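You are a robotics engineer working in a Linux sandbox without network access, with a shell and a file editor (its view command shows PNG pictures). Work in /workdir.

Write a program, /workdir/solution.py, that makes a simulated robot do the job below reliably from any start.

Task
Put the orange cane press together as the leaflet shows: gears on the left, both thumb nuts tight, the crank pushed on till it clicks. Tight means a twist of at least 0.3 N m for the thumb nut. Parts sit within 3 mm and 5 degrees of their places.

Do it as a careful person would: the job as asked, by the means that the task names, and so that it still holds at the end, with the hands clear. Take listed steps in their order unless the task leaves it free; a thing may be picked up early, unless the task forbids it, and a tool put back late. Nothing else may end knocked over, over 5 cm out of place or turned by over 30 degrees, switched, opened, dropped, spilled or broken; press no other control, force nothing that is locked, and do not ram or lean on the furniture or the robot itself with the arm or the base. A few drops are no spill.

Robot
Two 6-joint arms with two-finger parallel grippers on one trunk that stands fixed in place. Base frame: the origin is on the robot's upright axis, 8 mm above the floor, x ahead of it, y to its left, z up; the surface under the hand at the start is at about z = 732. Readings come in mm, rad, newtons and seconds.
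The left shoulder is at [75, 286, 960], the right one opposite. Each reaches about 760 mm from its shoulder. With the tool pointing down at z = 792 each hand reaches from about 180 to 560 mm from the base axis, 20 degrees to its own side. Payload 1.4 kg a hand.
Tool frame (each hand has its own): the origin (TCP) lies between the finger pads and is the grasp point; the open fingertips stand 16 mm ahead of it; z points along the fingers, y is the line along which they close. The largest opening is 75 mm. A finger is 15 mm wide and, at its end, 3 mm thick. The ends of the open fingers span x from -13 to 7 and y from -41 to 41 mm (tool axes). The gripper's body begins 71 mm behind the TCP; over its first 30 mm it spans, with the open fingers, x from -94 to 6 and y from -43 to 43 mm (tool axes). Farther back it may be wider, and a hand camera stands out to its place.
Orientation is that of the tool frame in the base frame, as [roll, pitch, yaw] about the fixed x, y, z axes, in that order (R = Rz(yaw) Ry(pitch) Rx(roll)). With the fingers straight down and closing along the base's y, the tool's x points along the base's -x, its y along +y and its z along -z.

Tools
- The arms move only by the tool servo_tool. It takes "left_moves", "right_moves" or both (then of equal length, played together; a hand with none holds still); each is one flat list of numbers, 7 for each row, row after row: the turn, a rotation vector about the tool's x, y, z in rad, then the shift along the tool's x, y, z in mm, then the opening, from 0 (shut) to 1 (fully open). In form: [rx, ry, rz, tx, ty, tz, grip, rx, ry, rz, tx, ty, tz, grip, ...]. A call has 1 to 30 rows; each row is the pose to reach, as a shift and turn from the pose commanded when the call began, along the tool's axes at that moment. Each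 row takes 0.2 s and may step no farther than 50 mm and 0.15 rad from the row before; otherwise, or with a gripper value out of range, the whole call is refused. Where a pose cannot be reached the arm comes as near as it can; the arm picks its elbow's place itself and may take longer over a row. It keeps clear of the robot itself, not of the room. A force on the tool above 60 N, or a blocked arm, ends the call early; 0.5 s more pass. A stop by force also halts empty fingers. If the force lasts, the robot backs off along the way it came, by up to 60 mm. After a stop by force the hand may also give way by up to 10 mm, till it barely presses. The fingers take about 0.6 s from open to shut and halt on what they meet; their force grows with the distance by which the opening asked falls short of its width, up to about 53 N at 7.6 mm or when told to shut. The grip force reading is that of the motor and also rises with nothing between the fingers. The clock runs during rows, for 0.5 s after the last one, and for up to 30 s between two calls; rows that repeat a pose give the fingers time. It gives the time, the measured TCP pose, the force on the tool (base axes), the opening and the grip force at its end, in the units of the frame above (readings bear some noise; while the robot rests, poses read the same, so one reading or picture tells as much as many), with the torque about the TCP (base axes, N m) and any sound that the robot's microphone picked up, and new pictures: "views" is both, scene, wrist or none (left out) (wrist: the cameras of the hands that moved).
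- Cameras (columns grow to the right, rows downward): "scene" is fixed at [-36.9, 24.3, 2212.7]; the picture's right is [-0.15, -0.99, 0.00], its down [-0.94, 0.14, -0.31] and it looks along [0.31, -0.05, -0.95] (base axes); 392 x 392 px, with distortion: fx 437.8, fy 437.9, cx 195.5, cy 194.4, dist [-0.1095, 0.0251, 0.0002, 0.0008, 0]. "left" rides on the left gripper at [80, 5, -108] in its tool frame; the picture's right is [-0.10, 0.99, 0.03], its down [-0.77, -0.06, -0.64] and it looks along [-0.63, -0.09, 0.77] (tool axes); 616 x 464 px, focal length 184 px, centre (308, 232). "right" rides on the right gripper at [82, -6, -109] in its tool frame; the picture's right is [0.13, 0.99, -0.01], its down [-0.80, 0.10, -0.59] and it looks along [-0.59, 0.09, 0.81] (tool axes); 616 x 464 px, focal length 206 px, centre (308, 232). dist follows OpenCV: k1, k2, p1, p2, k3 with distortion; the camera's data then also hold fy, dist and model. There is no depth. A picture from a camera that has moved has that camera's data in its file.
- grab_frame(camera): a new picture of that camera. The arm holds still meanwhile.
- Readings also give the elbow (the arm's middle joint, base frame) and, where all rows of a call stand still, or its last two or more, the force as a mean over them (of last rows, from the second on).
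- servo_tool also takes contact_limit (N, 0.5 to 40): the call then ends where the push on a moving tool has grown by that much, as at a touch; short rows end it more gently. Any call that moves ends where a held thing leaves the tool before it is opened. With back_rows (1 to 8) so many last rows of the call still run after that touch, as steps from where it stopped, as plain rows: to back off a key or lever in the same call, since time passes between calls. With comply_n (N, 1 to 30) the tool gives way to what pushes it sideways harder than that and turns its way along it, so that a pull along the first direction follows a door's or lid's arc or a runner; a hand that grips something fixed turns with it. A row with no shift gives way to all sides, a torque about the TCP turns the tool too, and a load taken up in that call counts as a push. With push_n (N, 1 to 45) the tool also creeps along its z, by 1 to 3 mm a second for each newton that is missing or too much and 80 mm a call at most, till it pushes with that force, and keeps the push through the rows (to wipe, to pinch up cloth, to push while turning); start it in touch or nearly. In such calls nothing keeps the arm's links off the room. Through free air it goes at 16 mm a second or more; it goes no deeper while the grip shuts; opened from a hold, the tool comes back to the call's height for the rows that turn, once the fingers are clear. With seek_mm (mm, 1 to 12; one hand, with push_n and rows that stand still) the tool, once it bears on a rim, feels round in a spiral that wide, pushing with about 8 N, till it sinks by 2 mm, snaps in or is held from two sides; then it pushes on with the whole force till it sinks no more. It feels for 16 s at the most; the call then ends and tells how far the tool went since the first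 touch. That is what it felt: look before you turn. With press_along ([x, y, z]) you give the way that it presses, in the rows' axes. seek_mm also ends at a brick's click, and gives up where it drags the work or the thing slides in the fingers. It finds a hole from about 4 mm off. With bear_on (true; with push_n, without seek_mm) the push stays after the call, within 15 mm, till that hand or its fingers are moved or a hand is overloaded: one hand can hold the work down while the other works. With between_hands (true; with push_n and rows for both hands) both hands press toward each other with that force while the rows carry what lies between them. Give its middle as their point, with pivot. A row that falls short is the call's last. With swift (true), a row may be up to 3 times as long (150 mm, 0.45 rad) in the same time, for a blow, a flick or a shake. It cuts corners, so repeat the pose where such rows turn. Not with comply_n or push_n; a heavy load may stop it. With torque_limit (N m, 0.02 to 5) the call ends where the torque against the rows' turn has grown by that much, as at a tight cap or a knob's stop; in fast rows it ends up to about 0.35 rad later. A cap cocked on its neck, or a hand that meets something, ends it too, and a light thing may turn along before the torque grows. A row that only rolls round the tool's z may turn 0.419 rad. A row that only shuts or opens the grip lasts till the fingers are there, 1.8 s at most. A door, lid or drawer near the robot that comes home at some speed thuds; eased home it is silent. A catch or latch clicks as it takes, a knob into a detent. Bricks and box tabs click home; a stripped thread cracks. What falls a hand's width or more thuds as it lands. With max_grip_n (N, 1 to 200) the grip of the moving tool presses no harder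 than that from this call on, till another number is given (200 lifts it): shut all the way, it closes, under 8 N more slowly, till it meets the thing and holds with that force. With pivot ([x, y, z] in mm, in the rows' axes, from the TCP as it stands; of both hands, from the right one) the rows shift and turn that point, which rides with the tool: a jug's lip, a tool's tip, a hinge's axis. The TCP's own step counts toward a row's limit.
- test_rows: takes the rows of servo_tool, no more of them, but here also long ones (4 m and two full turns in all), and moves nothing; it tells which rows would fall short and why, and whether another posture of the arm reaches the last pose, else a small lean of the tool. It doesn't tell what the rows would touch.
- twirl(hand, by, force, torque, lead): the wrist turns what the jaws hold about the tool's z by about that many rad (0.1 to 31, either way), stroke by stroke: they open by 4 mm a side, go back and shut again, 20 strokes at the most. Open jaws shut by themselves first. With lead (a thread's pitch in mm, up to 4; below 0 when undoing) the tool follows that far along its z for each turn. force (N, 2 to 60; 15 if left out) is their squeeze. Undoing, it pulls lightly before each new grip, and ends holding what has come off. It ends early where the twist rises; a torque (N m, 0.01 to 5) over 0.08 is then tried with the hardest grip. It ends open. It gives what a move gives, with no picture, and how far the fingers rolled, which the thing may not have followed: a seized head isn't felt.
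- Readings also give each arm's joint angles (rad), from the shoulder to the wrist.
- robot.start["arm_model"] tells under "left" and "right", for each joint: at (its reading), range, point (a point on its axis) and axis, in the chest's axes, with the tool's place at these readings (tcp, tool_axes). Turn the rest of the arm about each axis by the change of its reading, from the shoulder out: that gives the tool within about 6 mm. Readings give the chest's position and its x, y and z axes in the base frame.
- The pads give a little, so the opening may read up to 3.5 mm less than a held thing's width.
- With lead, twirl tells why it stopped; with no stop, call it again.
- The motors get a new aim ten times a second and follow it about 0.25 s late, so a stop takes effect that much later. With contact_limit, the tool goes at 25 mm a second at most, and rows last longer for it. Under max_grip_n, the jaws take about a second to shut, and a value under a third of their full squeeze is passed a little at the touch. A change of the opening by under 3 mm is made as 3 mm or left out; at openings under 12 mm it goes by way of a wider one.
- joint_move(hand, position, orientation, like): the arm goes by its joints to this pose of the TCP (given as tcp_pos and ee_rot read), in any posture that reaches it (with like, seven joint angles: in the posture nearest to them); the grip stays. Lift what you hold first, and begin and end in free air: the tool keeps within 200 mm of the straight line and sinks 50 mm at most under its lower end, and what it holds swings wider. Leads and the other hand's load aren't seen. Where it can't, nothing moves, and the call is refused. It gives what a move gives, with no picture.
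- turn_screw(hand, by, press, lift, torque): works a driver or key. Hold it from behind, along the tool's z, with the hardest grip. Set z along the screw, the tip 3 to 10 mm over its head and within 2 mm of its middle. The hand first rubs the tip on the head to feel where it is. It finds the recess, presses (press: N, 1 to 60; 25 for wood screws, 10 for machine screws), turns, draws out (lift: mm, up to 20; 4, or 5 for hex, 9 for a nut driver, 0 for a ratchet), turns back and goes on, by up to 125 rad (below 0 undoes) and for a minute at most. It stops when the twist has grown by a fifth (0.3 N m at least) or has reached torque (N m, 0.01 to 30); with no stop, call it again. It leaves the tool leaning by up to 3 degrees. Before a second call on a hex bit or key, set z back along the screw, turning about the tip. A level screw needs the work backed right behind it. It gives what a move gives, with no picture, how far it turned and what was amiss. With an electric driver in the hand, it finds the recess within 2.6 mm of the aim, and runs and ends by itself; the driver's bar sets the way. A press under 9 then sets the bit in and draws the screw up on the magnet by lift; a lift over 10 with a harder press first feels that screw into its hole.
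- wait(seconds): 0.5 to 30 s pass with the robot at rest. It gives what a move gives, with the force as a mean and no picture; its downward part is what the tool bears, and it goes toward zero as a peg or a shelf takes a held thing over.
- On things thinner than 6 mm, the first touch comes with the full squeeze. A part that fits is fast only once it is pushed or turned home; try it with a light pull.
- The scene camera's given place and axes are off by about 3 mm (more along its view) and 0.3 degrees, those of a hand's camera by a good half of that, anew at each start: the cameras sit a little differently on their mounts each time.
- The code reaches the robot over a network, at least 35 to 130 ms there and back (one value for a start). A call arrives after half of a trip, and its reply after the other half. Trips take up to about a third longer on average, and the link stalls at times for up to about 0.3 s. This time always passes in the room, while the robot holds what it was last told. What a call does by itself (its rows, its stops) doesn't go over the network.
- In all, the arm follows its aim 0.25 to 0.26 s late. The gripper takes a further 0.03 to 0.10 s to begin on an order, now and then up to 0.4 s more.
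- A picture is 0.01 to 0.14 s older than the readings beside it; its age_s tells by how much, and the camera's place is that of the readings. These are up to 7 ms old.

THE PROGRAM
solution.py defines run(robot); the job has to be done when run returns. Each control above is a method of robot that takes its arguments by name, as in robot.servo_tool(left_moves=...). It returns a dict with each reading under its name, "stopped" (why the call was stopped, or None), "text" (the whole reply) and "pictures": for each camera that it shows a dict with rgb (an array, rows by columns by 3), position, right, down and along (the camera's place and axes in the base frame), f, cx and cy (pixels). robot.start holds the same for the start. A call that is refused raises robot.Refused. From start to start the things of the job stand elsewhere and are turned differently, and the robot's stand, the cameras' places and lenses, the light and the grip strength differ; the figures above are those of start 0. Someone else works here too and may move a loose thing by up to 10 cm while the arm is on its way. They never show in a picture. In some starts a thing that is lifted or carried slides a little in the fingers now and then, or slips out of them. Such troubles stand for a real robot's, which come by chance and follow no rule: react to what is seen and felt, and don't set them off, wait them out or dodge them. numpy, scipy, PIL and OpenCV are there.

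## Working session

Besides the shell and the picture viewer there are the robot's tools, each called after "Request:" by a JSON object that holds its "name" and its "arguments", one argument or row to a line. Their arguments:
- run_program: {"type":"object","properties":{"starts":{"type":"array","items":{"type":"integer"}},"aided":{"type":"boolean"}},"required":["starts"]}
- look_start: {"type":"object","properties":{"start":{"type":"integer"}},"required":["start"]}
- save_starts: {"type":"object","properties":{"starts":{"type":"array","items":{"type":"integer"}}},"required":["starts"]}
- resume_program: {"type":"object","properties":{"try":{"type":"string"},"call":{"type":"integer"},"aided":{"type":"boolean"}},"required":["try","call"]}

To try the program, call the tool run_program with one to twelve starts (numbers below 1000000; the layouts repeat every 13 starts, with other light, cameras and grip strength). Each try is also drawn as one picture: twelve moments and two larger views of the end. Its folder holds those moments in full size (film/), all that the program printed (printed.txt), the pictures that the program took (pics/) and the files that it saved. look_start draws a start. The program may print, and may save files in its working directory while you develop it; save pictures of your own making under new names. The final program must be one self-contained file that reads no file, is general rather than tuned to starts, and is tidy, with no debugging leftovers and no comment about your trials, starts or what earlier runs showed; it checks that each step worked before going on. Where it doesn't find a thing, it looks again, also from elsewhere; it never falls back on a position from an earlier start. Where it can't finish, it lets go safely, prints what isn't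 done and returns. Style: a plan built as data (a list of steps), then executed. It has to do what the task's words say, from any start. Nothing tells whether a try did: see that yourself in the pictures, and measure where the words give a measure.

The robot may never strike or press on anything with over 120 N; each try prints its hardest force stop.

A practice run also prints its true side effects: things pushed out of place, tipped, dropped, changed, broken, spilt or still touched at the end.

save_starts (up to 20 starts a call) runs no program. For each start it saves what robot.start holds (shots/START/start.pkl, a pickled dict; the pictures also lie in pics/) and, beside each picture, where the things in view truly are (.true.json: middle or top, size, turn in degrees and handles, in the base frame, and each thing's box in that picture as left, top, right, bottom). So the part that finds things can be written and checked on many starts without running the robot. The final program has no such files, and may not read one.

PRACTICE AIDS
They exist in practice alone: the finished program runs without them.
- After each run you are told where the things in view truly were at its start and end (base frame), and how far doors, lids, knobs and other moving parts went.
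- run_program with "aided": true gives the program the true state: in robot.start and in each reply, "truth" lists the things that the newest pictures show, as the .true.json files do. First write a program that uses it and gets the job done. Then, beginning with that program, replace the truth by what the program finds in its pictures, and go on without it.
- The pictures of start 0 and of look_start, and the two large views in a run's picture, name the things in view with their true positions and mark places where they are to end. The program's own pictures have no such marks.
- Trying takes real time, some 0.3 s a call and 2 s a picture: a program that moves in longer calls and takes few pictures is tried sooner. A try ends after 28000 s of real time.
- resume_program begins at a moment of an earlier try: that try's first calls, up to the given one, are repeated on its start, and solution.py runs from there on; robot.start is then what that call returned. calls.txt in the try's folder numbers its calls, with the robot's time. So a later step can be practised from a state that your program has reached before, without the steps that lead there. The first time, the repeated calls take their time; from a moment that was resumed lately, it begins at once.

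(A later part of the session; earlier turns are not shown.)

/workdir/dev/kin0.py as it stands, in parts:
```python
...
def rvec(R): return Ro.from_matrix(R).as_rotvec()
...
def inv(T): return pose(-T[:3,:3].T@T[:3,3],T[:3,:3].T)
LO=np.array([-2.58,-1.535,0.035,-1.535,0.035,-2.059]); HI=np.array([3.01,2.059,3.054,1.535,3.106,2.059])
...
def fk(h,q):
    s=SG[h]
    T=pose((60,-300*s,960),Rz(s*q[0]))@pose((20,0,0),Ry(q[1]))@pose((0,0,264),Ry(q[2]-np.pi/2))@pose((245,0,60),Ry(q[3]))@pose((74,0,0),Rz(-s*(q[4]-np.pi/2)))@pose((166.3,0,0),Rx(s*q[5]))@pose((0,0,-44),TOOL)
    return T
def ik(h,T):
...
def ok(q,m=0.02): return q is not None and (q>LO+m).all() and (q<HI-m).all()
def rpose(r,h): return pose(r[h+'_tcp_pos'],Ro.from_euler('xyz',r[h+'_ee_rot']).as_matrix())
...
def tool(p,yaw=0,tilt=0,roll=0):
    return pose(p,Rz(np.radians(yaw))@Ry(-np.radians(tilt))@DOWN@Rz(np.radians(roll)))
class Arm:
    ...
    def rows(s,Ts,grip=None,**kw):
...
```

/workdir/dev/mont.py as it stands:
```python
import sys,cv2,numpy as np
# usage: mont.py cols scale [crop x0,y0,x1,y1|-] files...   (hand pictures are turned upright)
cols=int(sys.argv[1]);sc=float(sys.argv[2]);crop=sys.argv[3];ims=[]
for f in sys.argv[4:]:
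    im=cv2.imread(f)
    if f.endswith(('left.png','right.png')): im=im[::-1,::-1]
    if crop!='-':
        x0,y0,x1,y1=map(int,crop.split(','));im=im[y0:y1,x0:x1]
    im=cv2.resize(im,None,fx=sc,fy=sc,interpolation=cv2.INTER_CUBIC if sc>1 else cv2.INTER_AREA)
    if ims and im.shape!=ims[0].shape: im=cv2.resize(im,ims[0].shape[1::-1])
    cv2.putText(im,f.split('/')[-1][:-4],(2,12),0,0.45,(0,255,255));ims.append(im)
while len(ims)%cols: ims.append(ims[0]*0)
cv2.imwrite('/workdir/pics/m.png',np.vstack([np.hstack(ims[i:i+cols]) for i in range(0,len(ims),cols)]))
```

```bash
cd /workdir; cat $(ls -d runs/* | tail -1)/printed.txt | cut -c1-118 | head -92
```

```text
  5.0  0.00 [0.25 0.97 0.44 0.53 0.59 0.38] [0.25 0.97 0.44 0.53 0.59 0.38] [2.9, -0.1, 0.3] [0.0, 0.05, -0.01]
  5.7  0.25 [0.29 1.03 0.47 0.56 0.61 0.41] [0.04 0.78 0.22 0.31 0.36 0.16] [0.7, -0.3, -0.3] [-0.02, 0.0, 0.03]
  6.6  0.50 [0.45 1.01 0.39 0.51 0.63 0.45] [-0.05  0.51 -0.11  0.01  0.13 -0.05] [0.8, 0.8, -0.7] [-0.02, 0.0, 0.01]
  7.4  0.75 [0.6  1.04 0.46 0.53 0.76 0.48] [-0.15  0.29 -0.29 -0.22  0.01 -0.27] [0.6, -0.6, -0.1] [-0.01, -0.01, 0.0
  8.2  1.00 [0.6  1.05 0.44 0.5  0.76 0.48] [-0.4   0.05 -0.56 -0.5  -0.24 -0.52] [0.3, -0.7, -0.7] [0.0, -0.04, 0.05]
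  9.0  1.25 [0.73 1.06 0.38 0.43 0.79 0.54] [-0.52 -0.19 -0.87 -0.82 -0.46 -0.71] [-0.8, 0.6, -0.7] [0.02, -0.05, 0.0]
  9.8  1.50 [1.13 1.14 0.48 0.67 0.96 0.9 ] [-0.37 -0.36 -1.02 -0.83 -0.54 -0.6 ] [-1.4, 0.2, -0.2] [-0.01, -0.02, 0.0
 10.6  1.75 [1.26 1.15 0.82 0.88 1.18 1.02] [-0.49 -0.6  -0.93 -0.87 -0.57 -0.73] [-1.6, -0.9, -1.2] [0.01, 0.01, 0.01
 11.3  2.00 [1.63 1.37 1.39 1.32 1.4  1.26] [-0.37 -0.63 -0.61 -0.68 -0.6  -0.74] [-2.2, -0.4, -1.2] [0.02, 0.0, 0.05]
 12.1  2.25 [1.76 1.51 1.67 1.58 1.57 1.48] [-0.49 -0.74 -0.58 -0.67 -0.68 -0.77] [-0.8, 0.1, 0.5] [0.0, -0.01, 0.02]
 12.9  2.50 [2.12 1.87 1.69 1.62 1.96 1.8 ] [-0.38 -0.63 -0.81 -0.88 -0.54 -0.7 ] [-2.3, 0.1, -0.8] [0.0, 0.02, 0.02]
 13.7  2.75 [2.48 1.99 1.71 1.68 2.28 2.13] [-0.27 -0.76 -1.04 -1.07 -0.47 -0.62] [-2.5, -0.3, -1.4] [0.0, 0.01, 0.03]
 14.4  3.00 [2.65 2.05 1.8  1.83 2.35 2.28] [-0.35 -0.95 -1.2  -1.17 -0.65 -0.72] [-2.1, -0.7, -0.1] [0.02, -0.06, 0.0
 15.2  3.25 [3.01 2.27 1.98 2.07 2.73 2.6 ] [-0.24 -0.98 -1.27 -1.18 -0.52 -0.65] [-2.3, -0.8, 0.1] [0.01, -0.03, 0.02
 16.0  3.50 [3.29 2.68 2.41 2.31 3.01 2.86] [-0.21 -0.82 -1.09 -1.19 -0.49 -0.64] [-2.9, 0.1, 0.3] [0.02, -0.03, 0.05]
 16.8  3.75 [3.49 2.7  2.47 2.48 3.21 3.05] [-0.26 -1.05 -1.28 -1.27 -0.54 -0.7 ] [-2.7, -0.7, -0.6] [-0.02, -0.06, 0.
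 17.6  4.00 [3.63 3.28 3.22 3.21 3.3  3.23] [-0.37 -0.72 -0.78 -0.79 -0.7  -0.77] [-3.0, -0.7, -0.6] [0.03, -0.05, 0.0
 18.3  4.25 [3.95 3.42 3.25 3.39 3.6  3.52] [-0.3  -0.83 -1.   -0.86 -0.65 -0.73] [-2.3, -0.7, -0.7] [0.03, -0.04, 0.0
 19.1  4.50 [3.98 3.59 3.36 3.56 3.71 3.66] [-0.52 -0.91 -1.14 -0.94 -0.79 -0.84] [-3.4, -0.5, -0.5] [0.03, -0.02, 0.0
 19.9  4.75 [4.49 4.03 3.79 3.85 4.07 4.13] [-0.26 -0.72 -0.96 -0.9  -0.68 -0.62] [-2.6, -0.2, -0.2] [-0.02, -0.03, 0.
 20.7  5.00 [4.76 4.16 4.26 4.43 4.28 4.39] [-0.24 -0.84 -0.74 -0.57 -0.72 -0.61] [-2.8, -0.4, 1.0] [0.04, -0.05, 0.03
 21.4  4.75 [4.7  4.19 4.22 4.41 4.3  4.44] [-0.05 -0.56 -0.53 -0.34 -0.45 -0.31] [-2.0, 0.0, -0.4] [0.02, 0.0, 0.01]
 22.2  4.50 [4.65 4.24 4.26 4.4  4.29 4.39] [ 0.15 -0.26 -0.24 -0.1  -0.21 -0.11] [-2.8, -0.5, -1.7] [0.03, -0.02, 0.0
 23.0  4.25 [4.4  4.2  4.23 4.41 4.14 4.32] [ 0.15 -0.05 -0.02  0.16 -0.11  0.07] [-0.4, 0.4, -0.2] [0.03, 0.0, -0.03]
 23.8  4.00 [4.44 4.19 4.26 4.45 4.27 4.36] [0.44 0.19 0.26 0.45 0.27 0.36] [0.4, -0.4, -0.2] [0.03, -0.01, -0.02]
 24.5  3.75 [4.12 4.15 4.23 4.29 4.17 4.38] [0.37 0.4  0.48 0.54 0.42 0.63] [0.9, 0.7, -0.1] [0.0, 0.04, -0.01]
 25.3  3.50 [3.81 4.18 4.27 4.06 4.13 3.98] [0.31 0.68 0.77 0.56 0.63 0.48] [1.6, 0.6, -0.8] [-0.01, 0.01, 0.0]
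 26.1  3.25 [3.86 4.19 4.31 4.09 4.26 4.03] [0.61 0.94 1.06 0.84 1.01 0.78] [2.1, 0.6, 1.1] [-0.03, 0.05, -0.03]
 26.9  3.00 [3.4  4.18 3.87 3.71 3.87 3.6 ] [0.4  1.18 0.87 0.71 0.87 0.6 ] [1.4, 0.2, 0.3] [-0.04, 0.0, -0.05]
 27.7  2.75 [3.22 4.18 3.87 3.71 3.65 3.33] [0.47 1.43 1.12 0.96 0.9  0.58] [1.9, 0.7, 0.6] [-0.02, 0.04, -0.07]
 28.4  2.50 [2.76 3.98 3.23 3.21 3.12 3.  ] [0.26 1.48 0.73 0.71 0.62 0.5 ] [2.6, -0.6, 0.1] [-0.06, 0.03, -0.06]
 29.2  2.25 [2.71 3.89 3.15 3.1  3.12 2.85] [0.46 1.64 0.9  0.85 0.87 0.6 ] [2.7, 0.7, -0.6] [0.02, 0.01, -0.07]
 30.0  2.00 [2.37 3.33 2.53 2.58 2.86 2.54] [0.37 1.33 0.53 0.58 0.86 0.54] [2.9, 0.2, 0.1] [-0.03, 0.02, -0.03]
 30.8  1.75 [2.21 3.33 2.56 2.5  2.74 2.4 ] [0.46 1.58 0.81 0.75 0.99 0.65] [3.0, -0.2, 0.7] [0.0, 0.04, -0.05]
 31.5  1.50 [1.87 3.18 2.49 2.3  2.3  2.19] [0.37 1.68 0.99 0.8  0.8  0.69] [2.8, 0.0, 0.2] [0.0, -0.02, -0.01]
 32.3  1.25 [1.47 3.05 2.41 2.13 1.96 1.93] [0.22 1.8  1.16 0.88 0.71 0.68] [3.1, 0.0, 0.2] [-0.04, 0.04, -0.03]
 33.2  1.00 [1.21 2.51 1.9  1.78 1.62 1.59] [0.21 1.51 0.9  0.78 0.62 0.59] [3.0, -0.9, 0.6] [-0.01, 0.03, 0.01]
 34.0  0.75 [1.2  2.4  1.77 1.71 1.58 1.37] [0.45 1.65 1.02 0.96 0.83 0.62] [3.2, 0.5, -0.4] [-0.02, 0.06, -0.05]
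 34.7  0.50 [0.74 2.13 1.52 1.45 1.19 1.17] [0.24 1.63 1.02 0.95 0.69 0.67] [1.3, 0.5, -0.1] [-0.02, 0.04, -0.02]
 35.7  0.25 [0.69 1.54 0.95 1.08 1.03 0.87] [0.44 1.29 0.7  0.83 0.78 0.62] [1.9, -0.9, 0.3] [-0.02, 0.01, -0.02]
 36.5  0.00 [0.24 1.5  0.82 0.79 0.62 0.62] [0.24 1.5  0.82 0.79 0.62 0.62] [2.9, 0.6, -0.6] [0.02, 0.02, -0.03]
 37.3 -0.25 [0.09 1.11 0.53 0.61 0.49 0.38] [0.34 1.36 0.78 0.86 0.74 0.63] [2.9, -0.6, 0.2] [-0.03, 0.02, 0.0]
 38.0 -0.50 [-0.06  0.89  0.28  0.24  0.41  0.26] [0.44 1.39 0.78 0.74 0.91 0.76] [2.2, 0.1, 0.6] [-0.01, 0.05, -0.03]
 38.9 -0.75 [-0.7   0.69  0.32  0.26 -0.36 -0.47] [0.05 1.44 1.07 1.01 0.39 0.28] [4.3, 0.0, 0.7] [0.0, 0.02, -0.04]
 39.7 -1.00 [-0.73  0.69  0.27  0.21 -0.42 -0.6 ] [0.27 1.69 1.27 1.21 0.58 0.4 ] [1.7, -0.2, 0.8] [-0.01, 0.02, -0.04
 40.5 -1.25 [-0.89  0.05 -0.66 -0.59 -0.51 -0.68] [0.36 1.3  0.59 0.66 0.74 0.57] [2.4, 1.3, 0.5] [0.05, 0.04, -0.04]
 41.3 -1.50 [-1.01 -0.13 -0.75 -0.77 -0.73 -0.83] [0.49 1.37 0.75 0.73 0.77 0.67] [2.3, -0.8, 0.1] [-0.02, 0.03, -0.02
 42.0 -1.75 [-1.2  -0.08 -0.7  -0.75 -0.81 -1.  ] [0.55 1.67 1.05 1.   0.94 0.75] [2.6, -0.1, 0.1] [0.01, 0.08, -0.04]
 42.8 -2.00 [-1.56 -0.79 -1.48 -1.42 -1.15 -1.19] [0.44 1.21 0.52 0.58 0.85 0.81] [2.1, 0.5, 0.2] [-0.03, 0.02, 0.0]
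 43.6 -2.25 [-1.73 -1.04 -1.55 -1.52 -1.25 -1.33] [0.52 1.21 0.7  0.73 1.   0.92] [1.9, 0.8, 0.3] [0.04, 0.08, -0.02]
 44.4 -2.50 [-2.02 -1.14 -1.56 -1.56 -1.64 -1.85] [0.48 1.36 0.94 0.94 0.86 0.65] [3.1, 0.0, -0.1] [-0.06, 0.07, -0.02
 45.4 -2.75 [-2.2  -1.72 -2.49 -2.27 -1.94 -1.99] [0.55 1.03 0.26 0.48 0.81 0.76] [1.4, 0.1, 0.4] [-0.01, -0.02, -0.02
 46.1 -3.00 [-2.61 -1.69 -2.54 -2.33 -2.12 -2.36] [0.39 1.31 0.46 0.67 0.88 0.64] [1.3, -0.2, -0.3] [0.01, 0.04, -0.03
 46.9 -2.50 [-2.46 -1.71 -2.5  -2.25 -2.15 -2.43] [0.04 0.79 0.   0.25 0.35 0.07] [1.9, 0.2, -0.2] [0.0, 0.02, -0.06]
 47.7 -2.00 [-2.27 -1.68 -2.53 -2.33 -2.1  -2.31] [-0.27  0.32 -0.53 -0.33 -0.1  -0.31] [-0.3, 0.3, -1.2] [0.02, -0.01
 48.5 -1.50 [-1.85 -1.53 -2.45 -2.29 -2.05 -2.25] [-0.35 -0.03 -0.95 -0.79 -0.55 -0.75] [-1.0, -0.5, -0.6] [0.0, -0.06
 49.3 -1.00 [-1.27 -1.57 -2.42 -2.16 -1.63 -1.79] [-0.27 -0.57 -1.42 -1.16 -0.63 -0.79] [-1.1, 0.3, -1.1] [-0.01, -0.0
 50.1 -0.50 [-0.81 -1.52 -1.64 -1.54 -1.21 -1.36] [-0.31 -1.02 -1.14 -1.04 -0.71 -0.86] [-3.3, 0.4, -0.2] [0.01, -0.02
 50.9  0.00 [-0.2  -1.27 -1.53 -1.13 -0.34 -0.59] [-0.2  -1.27 -1.53 -1.13 -0.34 -0.59] [-3.5, 0.3, -0.7] [0.03, -0.01
 51.6  0.50 [ 0.31 -0.44 -0.6  -0.37  0.05 -0.05] [-0.19 -0.94 -1.1  -0.87 -0.45 -0.55] [-2.1, 0.0, -1.1] [0.06, -0.02
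 52.4  0.60 [ 0.31 -0.44 -0.62 -0.28  0.08 -0.  ] [-0.29 -1.04 -1.22 -0.88 -0.52 -0.6 ] [-2.2, -0.7, -0.7] [0.0, -0.03
 53.2  0.70 [ 0.37 -0.41 -0.58 -0.27  0.1   0.05] [-0.33 -1.11 -1.28 -0.97 -0.6  -0.65] [-3.1, -0.3, -1.1] [0.03, 0.0,
 54.0  0.80 [ 0.51 -0.38 -0.54 -0.27  0.16  0.18] [-0.29 -1.18 -1.34 -1.07 -0.64 -0.62] [-2.6, 0.4, -0.4] [-0.05, -0.0
 54.8  0.90 [ 0.76 -0.04 -0.34 -0.15  0.49  0.44] [-0.14 -0.94 -1.24 -1.05 -0.41 -0.46] [-2.1, -0.1, -0.1] [0.0, -0.05
 55.5  1.00 [ 0.76 -0.05 -0.33 -0.12  0.49  0.44] [-0.24 -1.05 -1.33 -1.12 -0.51 -0.56] [-1.9, -0.8, -0.1] [0.03, -0.0
 56.3  1.10 [ 0.76 -0.05 -0.33 -0.12  0.49  0.44] [-0.34 -1.15 -1.43 -1.22 -0.61 -0.66] [-2.8, 0.2, -0.3] [0.01, -0.04
 57.1  1.20 [1.13 0.36 0.05 0.11 0.84 0.67] [-0.07 -0.84 -1.15 -1.09 -0.36 -0.53] [-2.7, 0.7, 0.0] [0.01, -0.03, 0.06]
 57.9  1.30 [ 1.11  0.3  -0.04  0.08  0.86  0.7 ] [-0.19 -1.   -1.34 -1.22 -0.44 -0.6 ] [-2.6, -0.5, -0.7] [-0.01, -0.
 58.7  1.40 [ 1.11  0.3  -0.04  0.08  0.86  0.7 ] [-0.29 -1.1  -1.44 -1.32 -0.54 -0.7 ] [-3.0, 0.2, -0.2] [-0.02, -0.0
 59.5  1.50 [ 1.11  0.3  -0.04  0.08  0.86  0.7 ] [-0.39 -1.2  -1.54 -1.42 -0.64 -0.8 ] [-1.2, 0.4, -0.2] [0.01, -0.02
 60.2  1.60 [1.37 0.8  0.9  1.14 1.05 1.03] [-0.23 -0.8  -0.7  -0.46 -0.55 -0.57] [-2.4, -0.2, -0.1] [0.0, -0.03, 0.04
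 61.0  1.70 [1.37 0.79 0.88 1.18 1.06 1.02] [-0.33 -0.91 -0.82 -0.52 -0.64 -0.68] [-1.8, 0.9, -1.5] [0.03, -0.01, 0.02
 61.8  1.80 [1.55 1.   0.97 1.29 1.14 1.18] [-0.25 -0.8  -0.83 -0.51 -0.66 -0.62] [-2.7, 0.5, -1.1] [0.02, -0.04, 0.06
 62.6  1.90 [1.53 1.   0.97 1.29 1.14 1.17] [-0.37 -0.9  -0.93 -0.61 -0.76 -0.73] [-2.4, 0.3, 0.0] [0.02, -0.07, 0.05]
 63.3  2.00 [1.63 0.99 0.9  1.23 1.18 1.26] [-0.37 -1.01 -1.1  -0.77 -0.82 -0.74] [-2.0, -0.6, -0.1] [0.01, -0.02, 0.0
 64.1  2.10 [1.84 1.35 1.23 1.48 1.4  1.34] [-0.26 -0.75 -0.87 -0.62 -0.7  -0.76] [-2.7, -0.1, -0.5] [0.01, -0.02, 0.0
 64.9  2.20 [1.91 1.31 1.16 1.43 1.6  1.4 ] [-0.29 -0.89 -1.04 -0.77 -0.6  -0.8 ] [-2.9, -1.4, -1.0] [0.02, 0.0, 0.04]
 65.7  2.30 [1.98 1.41 1.26 1.55 1.62 1.57] [-0.32 -0.89 -1.04 -0.75 -0.68 -0.73] [-3.0, -0.6, -1.0] [0.01, -0.04, 0.0
 66.5  2.40 [2.05 1.44 1.19 1.45 1.65 1.63] [-0.35 -0.96 -1.21 -0.95 -0.75 -0.77] [-2.0, 0.4, -0.6] [0.04, -0.01, 0.05
 67.3  2.40 [2.03 1.44 1.19 1.45 1.64 1.61] [-0.37 -0.96 -1.21 -0.95 -0.76 -0.79] [-2.3, -0.9, 0.4] [-0.01, -0.03, 0.0
 68.0  2.40 [2.03 1.44 1.19 1.45 1.64 1.61] [-0.37 -0.96 -1.21 -0.95 -0.76 -0.79] [-2.9, 0.2, -0.4] [0.05, -0.05, 0.05
 68.8  2.40 [2.03 1.44 1.19 1.45 1.64 1.61] [-0.37 -0.96 -1.21 -0.95 -0.76 -0.79] [-2.8, -0.5, -0.2] [-0.01, 0.0, -0.0
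 69.6 -2.00 [-1.97 -0.6  -1.47 -0.77 -0.73 -1.14] [0.03 1.4  0.53 1.23 1.27 0.86] [2.7, -1.3, -0.7] [0.04, 0.01, -0.02
 70.4 -2.00 [-2.07 -0.77 -1.51 -1.6  -1.55 -1.74] [-0.07  1.23  0.49  0.4   0.45  0.26] [2.8, -0.3, 0.7] [0.0, 0.07, 0
 71.2 -2.00 [-2.07 -0.77 -1.51 -1.6  -1.55 -1.74] [-0.07  1.23  0.49  0.4   0.45  0.26] [1.3, -0.8, -0.3] [-0.03, 0.01
 71.9 -2.10 [-2.07 -0.77 -1.51 -1.6  -1.55 -1.74] [0.03 1.33 0.59 0.5  0.55 0.36] [2.6, -0.3, 0.1] [-0.03, 0.04, -0.05
 72.7 -2.20 [-2.12 -0.77 -1.49 -1.57 -1.57 -1.79] [0.08 1.43 0.71 0.63 0.63 0.41] [2.8, -1.1, -0.1] [0.02, 0.04, -0.06
 73.5 -2.30 [-2.12 -0.77 -1.49 -1.57 -1.57 -1.79] [0.18 1.53 0.81 0.73 0.73 0.51] [2.4, -0.4, 0.2] [-0.02, 0.02, -0.01
 74.2 -2.40 [-2.1  -0.77 -1.51 -1.61 -1.47 -1.83] [0.3  1.63 0.89 0.79 0.93 0.57] [2.5, -0.5, 0.6] [-0.06, 0.03, -0.02
 75.0  3.00 [3.   2.16 2.04 1.05 1.87 1.68] [ 0.   -0.84 -0.96 -1.95 -1.13 -1.32] [-2.2, 0.6, -0.1] [-0.06, -0.03, 0.0
 75.8  3.00 [3.03 2.3  2.07 2.07 2.76 2.42] [ 0.03 -0.7  -0.93 -0.93 -0.24 -0.58] [-2.5, 0.2, -1.2] [0.0, -0.02, 0.0]
 76.6  3.10 [3.07 2.26 2.04 2.13 2.75 2.51] [-0.03 -0.84 -1.06 -0.97 -0.35 -0.59] [-2.0, 0.4, -0.7] [0.0, -0.05, 0.03]
```

```bash
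cd /workdir; cat >> dev/kin0.py <<'EOF'
FR=np.radians([0.3,1.15,0.9,0.85,0.68,0.62]); BI=np.radians([0,0.25,0.05,0,0,0])
class JArm(Arm):
    def __init__(s,robot,h):
        super().__init__(robot,h); s.q=ik(h,s.cmd); s.off=np.zeros(6)
    def qm(s): return ik(s.h,rpose(s.r,s.h))
    def path(s,qs,**kw):
        q=s.qm(); out=[]
        for n in qs:
            d=n-q; s.off=np.where(np.abs(d)>0.0015,np.sign(d)*FR,s.off*0.5); q=np.where(np.abs(d)>0.0015,n,q)
            out.append(np.clip(n+s.off+BI,LO+.003,HI-.003))
        s.q=qs[-1]
        Ts=[]; prev=ik(s.h,s.cmd)
        for n in out+[out[-1]]:
            D=inv(fk(s.h,prev))@fk(s.h,n); k=int(max(1,np.ceil(np.linalg.norm(D[:3,3])/45),np.ceil(np.linalg.norm(rvec(D[:3,:3]))/0.14)))
            Ts+=[fk(s.h,prev+(n-prev)*j/k) for j in range(1,k+1)]; prev=n
        return s.rows(Ts,**kw)
    def go(s,*Ts,**kw):
        qs=[];q0=s.q
        for T in Ts:
            q1=ik(s.h,T)
            if not ok(q1): print('unreachable',T[:3,3],q1); return None
            D=inv(fk(s.h,q0))@T
            n=int(max(3,np.linalg.norm(D[:3,3])/22,np.linalg.norm(rvec(D[:3,:3]))/0.08))
            qs+=[q0+(q1-q0)*(1-np.cos(np.pi*k/n))/2 for k in range(1,n+1)]; q0=q1
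        return s.path(qs,**kw)
    def snap(s,name):
        p=s.robot.grab_frame(camera=s.h)['pictures'][s.h]
        pickle.dump(dict(pic=p,r={k:v for k,v in s.r.items() if k!='pictures'},h=s.h,cam=s.cam),open(name+'.pkl','wb'))
        cv2.imwrite(f'{name}_{s.h}.png',p['rgb'][...,::-1])
def viewpose(P,yaw,tilt,loc):
    T=tool((0,0,0),yaw,tilt); T[:3,3]=np.array(P)-T[:3,:3]@np.array(loc); return T
def up(T,z):
    T=T.copy();T[2,3]=z;return T
EOF
cat > solution.py <<'EOF'
import sys; sys.path.insert(0,'/workdir/dev')
from kin0 import *
def clear(T):
    P=np.array([[x,y,z,1] for x,y,z in [(0,0,16),(0,40,16),(0,-40,16),(0,60,-60),(0,-60,-60),(-94,60,-71),(-94,-60,-71),(-44,0,-120),(-44,0,-170),(80,0,-108),(30,0,-120)]])@T.T
    for x,y,z,_ in P:
        if abs(x-360)<75 and abs(y-75)<100 and z<935: return False
        if z<770: return False
        if y<50 and x>560+(z-740)*0.73: return False
    return True
def run(robot):
    R=JArm(robot,'right'); L=JArm(robot,'left')
    for A,items in [(L,[('brass',(562,362,750)),('white',(475,311,762)),('black',(370,389,756)),('pan',(250,247,751)),('plate',(588,159,750))]),(R,[('green',(361,-184,771)),('blueend',(440,-240,771)),('crank',(226,-142,751)),('gear',(395,-100,771))])]:
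        for name,P in items:
            n=0
            for yaw in [-110,-70,-35,0,35,70,110]:
                for tilt,loc in [(0,(45,0,60)),(40,(85,0,15))]:
                    if tilt==0 and yaw not in (-70,0,70): continue
                    T=viewpose(P,yaw,tilt,loc); H=up(T,T[2,3]+70)
                    if not(ok(ik(A.h,T),.05) and ok(ik(A.h,H),.05) and clear(T)): continue
                    A.go(H,T); A.snap(f'{name}{n}'); print(name,n,yaw,tilt,rpose(A.r,A.h)[:3,3]-T[:3,3]); A.go(H); n+=1
EOF
```

```text
(no output)
```

Request:
{"name": "run_program", "arguments": {
  "starts": [43],
  "aided": true
}}

```text
start 43: the program ran to its end; ended at 342 s after 202 calls; force stops 0; side effects: none; picture: runs/008_start43/film.png
truly, at the start (base frame, mm): juice pan middle [250.0, 247.0, 751.0], turned -103.0 degrees; brass bearing middle [562.0, 362.0, 750.0], turned -164.0 degrees; brass bearing middle [245.0, -30.0, 750.0], turned 150.0 degrees; white bearing middle [459.0, 44.0, 762.0], turned -64.0 degrees; white bearing middle [475.0, 311.0, 762.0], turned 11.0 degrees; black bearing middle [370.0, 389.0, 756.0], turned -112.0 degrees; black bearing middle [437.0, 242.0, 756.0], turned -43.0 degrees; green gear roller middle [361.0, -184.0, 771.0], turned -90.0 degrees; blue gear roller middle [432.0, -172.0, 771.0], turned -104.0 degrees; top plate middle [588.0, 159.0, 754.0], turned -86.0 degrees; thumb nut middle [233.0, 161.0, 748.0], turned -133.0 degrees; thumb nut middle [215.0, 37.0, 748.0], turned -88.0 degrees; press crank middle [226.0, -142.0, 751.0], turned -178.0 degrees; roller rest middle [396.0, -178.0, 749.0], turned -70.0 degrees; press leaflet middle [684.0, -200.0, 873.0], turned -85.0 degrees
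truly, at the end (base frame, mm): juice pan middle [312.0, 319.0, 751.0], turned -103.0 degrees; brass bearing middle [562.0, 362.0, 750.0], turned -164.0 degrees; brass bearing middle [245.0, -30.0, 750.0], turned 150.0 degrees; white bearing middle [459.0, 44.0, 762.0], turned -64.0 degrees; white bearing middle [475.0, 311.0, 762.0], turned 11.0 degrees; black bearing middle [370.0, 389.0, 756.0], turned -112.0 degrees; black bearing middle [437.0, 242.0, 756.0], turned -43.0 degrees; green gear roller middle [361.0, -184.0, 771.0], turned -90.0 degrees; blue gear roller middle [432.0, -172.0, 771.0], turned -104.0 degrees; top plate middle [588.0, 159.0, 754.0], turned -86.0 degrees; thumb nut middle [233.0, 161.0, 748.0], turned -133.0 degrees; thumb nut middle [215.0, 37.0, 748.0], turned -88.0 degrees; press crank middle [226.0, -142.0, 751.0], turned -178.0 degrees; roller rest middle [396.0, -178.0, 749.0], turned -70.0 degrees; press leaflet middle [684.0, -200.0, 873.0], turned -85.0 degrees
0 rad)"]
pan 4 0 40 [-6.67  1.7  14.87]
pan 5 35 40 [-1.94 -0.12 19.07]
pan 6 70 0 [-1.29 -2.79 18.6 ]
pan 7 70 40 [-2.27 -0.83 17.17]
  !! None ["left hand out of reach, approached as far as the arm can: row 29 (row 29: the arm can't take that pose from this posture; short by 3.0 mm and 0.017 rad)"]
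plate 0 -70 40 [-12.27   2.83  -8.63]
plate 1 -35 40 [-4.74  6.72 20.07]
plate 2 0 40 [-5.47  7.6  19.17]
plate 3 35 40 [-11.24   7.48  -2.33]
green 0 -70 0 [-3.69 -1.41 -5.3 ]
green 1 -70 40 [-3.47  0.23 -4.43]
green 2 -35 40 [-3.54 -1.08 -6.03]
green 3 0 0 [-1.8  0.  -4.6]
green 4 0 40 [-5.67 -1.3  -8.43]
green 5 35 40 [-3.04 -1.62 -7.73]
green 6 70 0 [-3.09 -0.69 -4.3 ]
green 7 70 40 [-3.77 -1.93 -5.53]
green 8 110 40 [-2.23 -2.23 -4.93]
blueend 0 -70 0 [-2.09  1.79 -5.  ]
blueend 1 -70 40 [-4.57 -0.37 -6.83]
blueend 2 -35 40 [-4.14 -1.18 -7.13]
blueend 3 0 0 [-2.1  0.5 -4.8]
blueend 4 0 40 [-6.27 -0.8  -6.03]
blueend 5 35 40 [-5.34 -0.32 -7.63]
blueend 6 70 0 [-1.79 -0.19 -5.  ]
blueend 7 70 40 [-4.47 -1.33 -7.63]
blueend 8 110 40 [-2.73 -0.13 -4.63]
crank 0 -70 0 [-3.99 -1.81 -4.9 ]
  !! None ["right hand out of reach, approached as far as the arm can: row 13 (row 13: the arm would meet the robot's body; short by 12.0 mm and 0.0 rad)"]
crank 1 -35 40 [-5.14 -4.28 22.27]
crank 2 0 0 [-2.2 -2.1 23.7]
crank 3 0 40 [-3.57 -2.6  23.17]
crank 4 35 40 [-4.54 -3.62 19.37]
crank 5 70 0 [-0.59 -1.79 25.3 ]
crank 6 70 40 [-3.37 -4.73 21.27]
  !! None ["right hand out of reach, approached as far as the arm can: row 10 (row 10: the arm would meet the robot's body; short by 14.0 mm and 0.0 rad)"]
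crank 7 110 40 [-3.13 -4.13 52.87]
gear 0 -70 0 [-0.19  5.39 55.2 ]
  !! None ['right hand out of reach, approached as far as the arm can: row 7 (row 7: joint 4 at its end (1 is at the shoulder); short by 5.0 mm and 0.035 rad)']
gear 1 -70 40 [ -1.07   4.13 121.37]
  !! None ['right hand out of reach, approached as far as the arm can: row 1 (row 1: joint 4 at its end (1 is at the shoulder); short by 16.0 mm and 0.017 rad)']
gear 2 -35 40 [-6.84 -0.78 36.77]
  !! None ['right hand out of reach, approached as far as the arm can: row 10 (row 10: joint 4 at its end (1 is at the shoulder); short by 3.0 mm and 0.052 rad)']
gear 3 0 0 [ -2.5  -0.9 109.9]
  !! None ['right hand out of reach, approached as far as the arm can: row 1 (row 1: joint 4 at its end (1 is at the shoulder); short by 15.0 mm and 0.017 rad)']
gear 4 0 40 [-12.67  -5.    18.87]
gear 5 35 40 [-11.04  -5.42  18.77]
```

```bash
cd /workdir; head -40 runs/008_start43/printed.txt | cut -c1-170; python3 dev/mont.py 4 2 190,220,430,440 runs/008_start43/{brass,white,black}?_left.png
```

```text
brass 0 -70 40 [-3.27 -1.07 -6.13]
brass 1 -35 40 [-3.64  0.62 -5.23]
brass 2 0 40 [-6.27  1.   -9.33]
brass 3 35 40 [-7.14  0.58 -8.53]
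brass 4 70 40 [-4.07  1.07 -5.43]
white 0 -70 0 [-3.09  1.09 -4.6 ]
white 1 -70 40 [-5.17 -0.37 -7.73]
white 2 -35 40 [-7.44  0.52 -7.73]
white 3 0 40 [-5.57  1.   -8.83]
white 4 35 40 [-3.54  0.78 -8.23]
white 5 70 0 [-2.29 -1.89 -4.9 ]
white 6 70 40 [-4.47 -0.43 -6.33]
black 0 -70 0 [-3.59 -2.11 -4.4 ]
black 1 -70 40 [-1.37 -2.37 -4.53]
black 2 -35 40 [-3.94 -2.48 -3.53]
black 3 0 0 [-3.5  0.1 -5.8]
black 4 0 40 [-6.47 -2.5  -6.53]
black 5 35 40 [-6.04 -0.92 -5.43]
black 6 70 0 [-1.99 -1.09 -5.7 ]
black 7 70 40 [-3.87 -2.43 -5.23]
black 8 110 40 [-3.23 -0.23 -4.83]
pan 0 -110 40 [-4.03  1.73 -3.53]
pan 1 -70 40 [-7.57  0.83 -4.53]
  !! None ["left hand out of reach, approached as far as the arm can: row 10 (row 10: the arm would meet the robot's body; short by 16.0 mm and 0.0 rad)"]
pan 2 -35 40 [-15.64   5.22   2.07]
pan 3 0 0 [-2.3 -0.7 10.2]
  !! None ["left hand out of reach, approached as far as the arm can: row 11 (row 11: the arm would meet the robot's body; short by 8.0 mm and 0.0 rad)"]
pan 4 0 40 [-6.67  1.7  14.87]
pan 5 35 40 [-1.94 -0.12 19.07]
pan 6 70 0 [-1.29 -2.79 18.6 ]
pan 7 70 40 [-2.27 -0.83 17.17]
  !! None ["left hand out of reach, approached as far as the arm can: row 29 (row 29: the arm can't take that pose from this posture; short by 3.0 mm and 0.017 rad)"]
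plate 0 -70 40 [-12.27   2.83  -8.63]
plate 1 -35 40 [-4.74  6.72 20.07]
plate 2 0 40 [-5.47  7.6  19.17]
plate 3 35 40 [-11.24   7.48  -2.33]
green 0 -70 0 [-3.69 -1.41 -5.3 ]
green 1 -70 40 [-3.47  0.23 -4.43]
green 2 -35 40 [-3.54 -1.08 -6.03]
green 3 0 0 [-1.8  0.  -4.6]
```

View /workdir/pics/m.png

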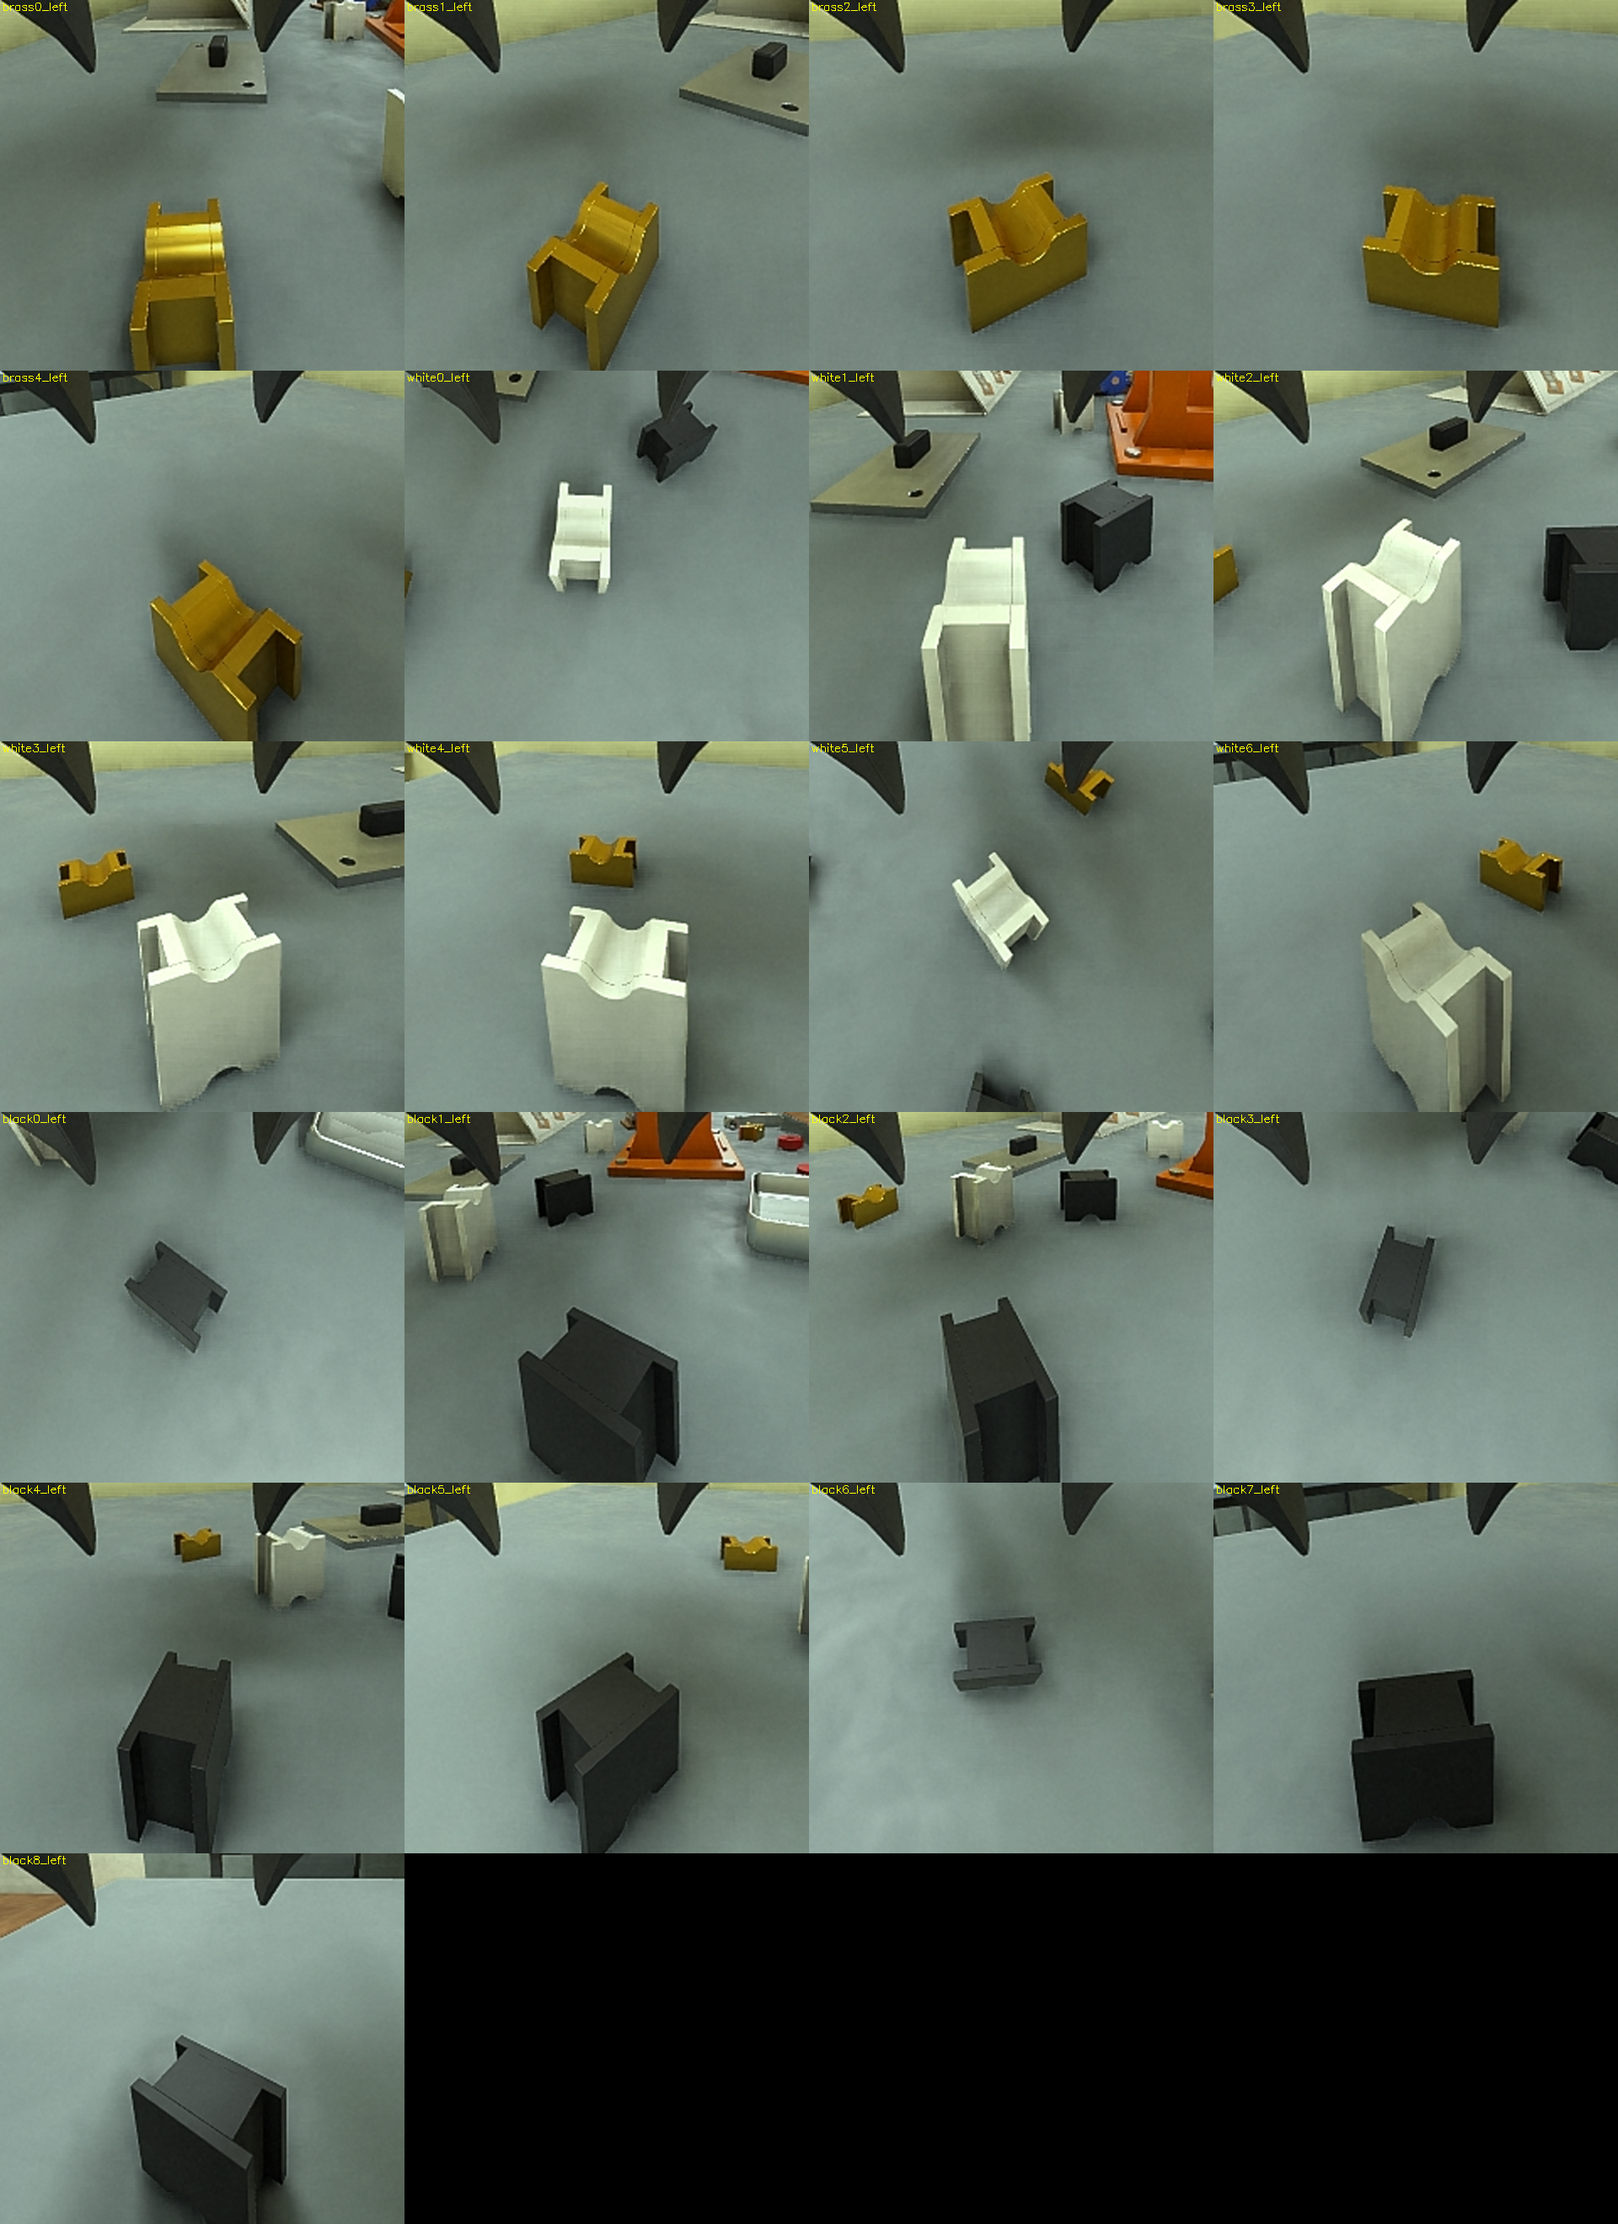

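```bash
cd /workdir; r=runs/008_start43; python3 dev/mont.py 3 1.7 130,200,490,464 $r/green{1,3,4}_right.png $r/blueend{3,4,5,7,8}_right.png $r/crank{0,1,2,3,5,6}_right.png $r/gear4_right.png $r/pan0_left.png $r/pan1_left.png $r/plate0_left.png
```

```text
(no output)
```

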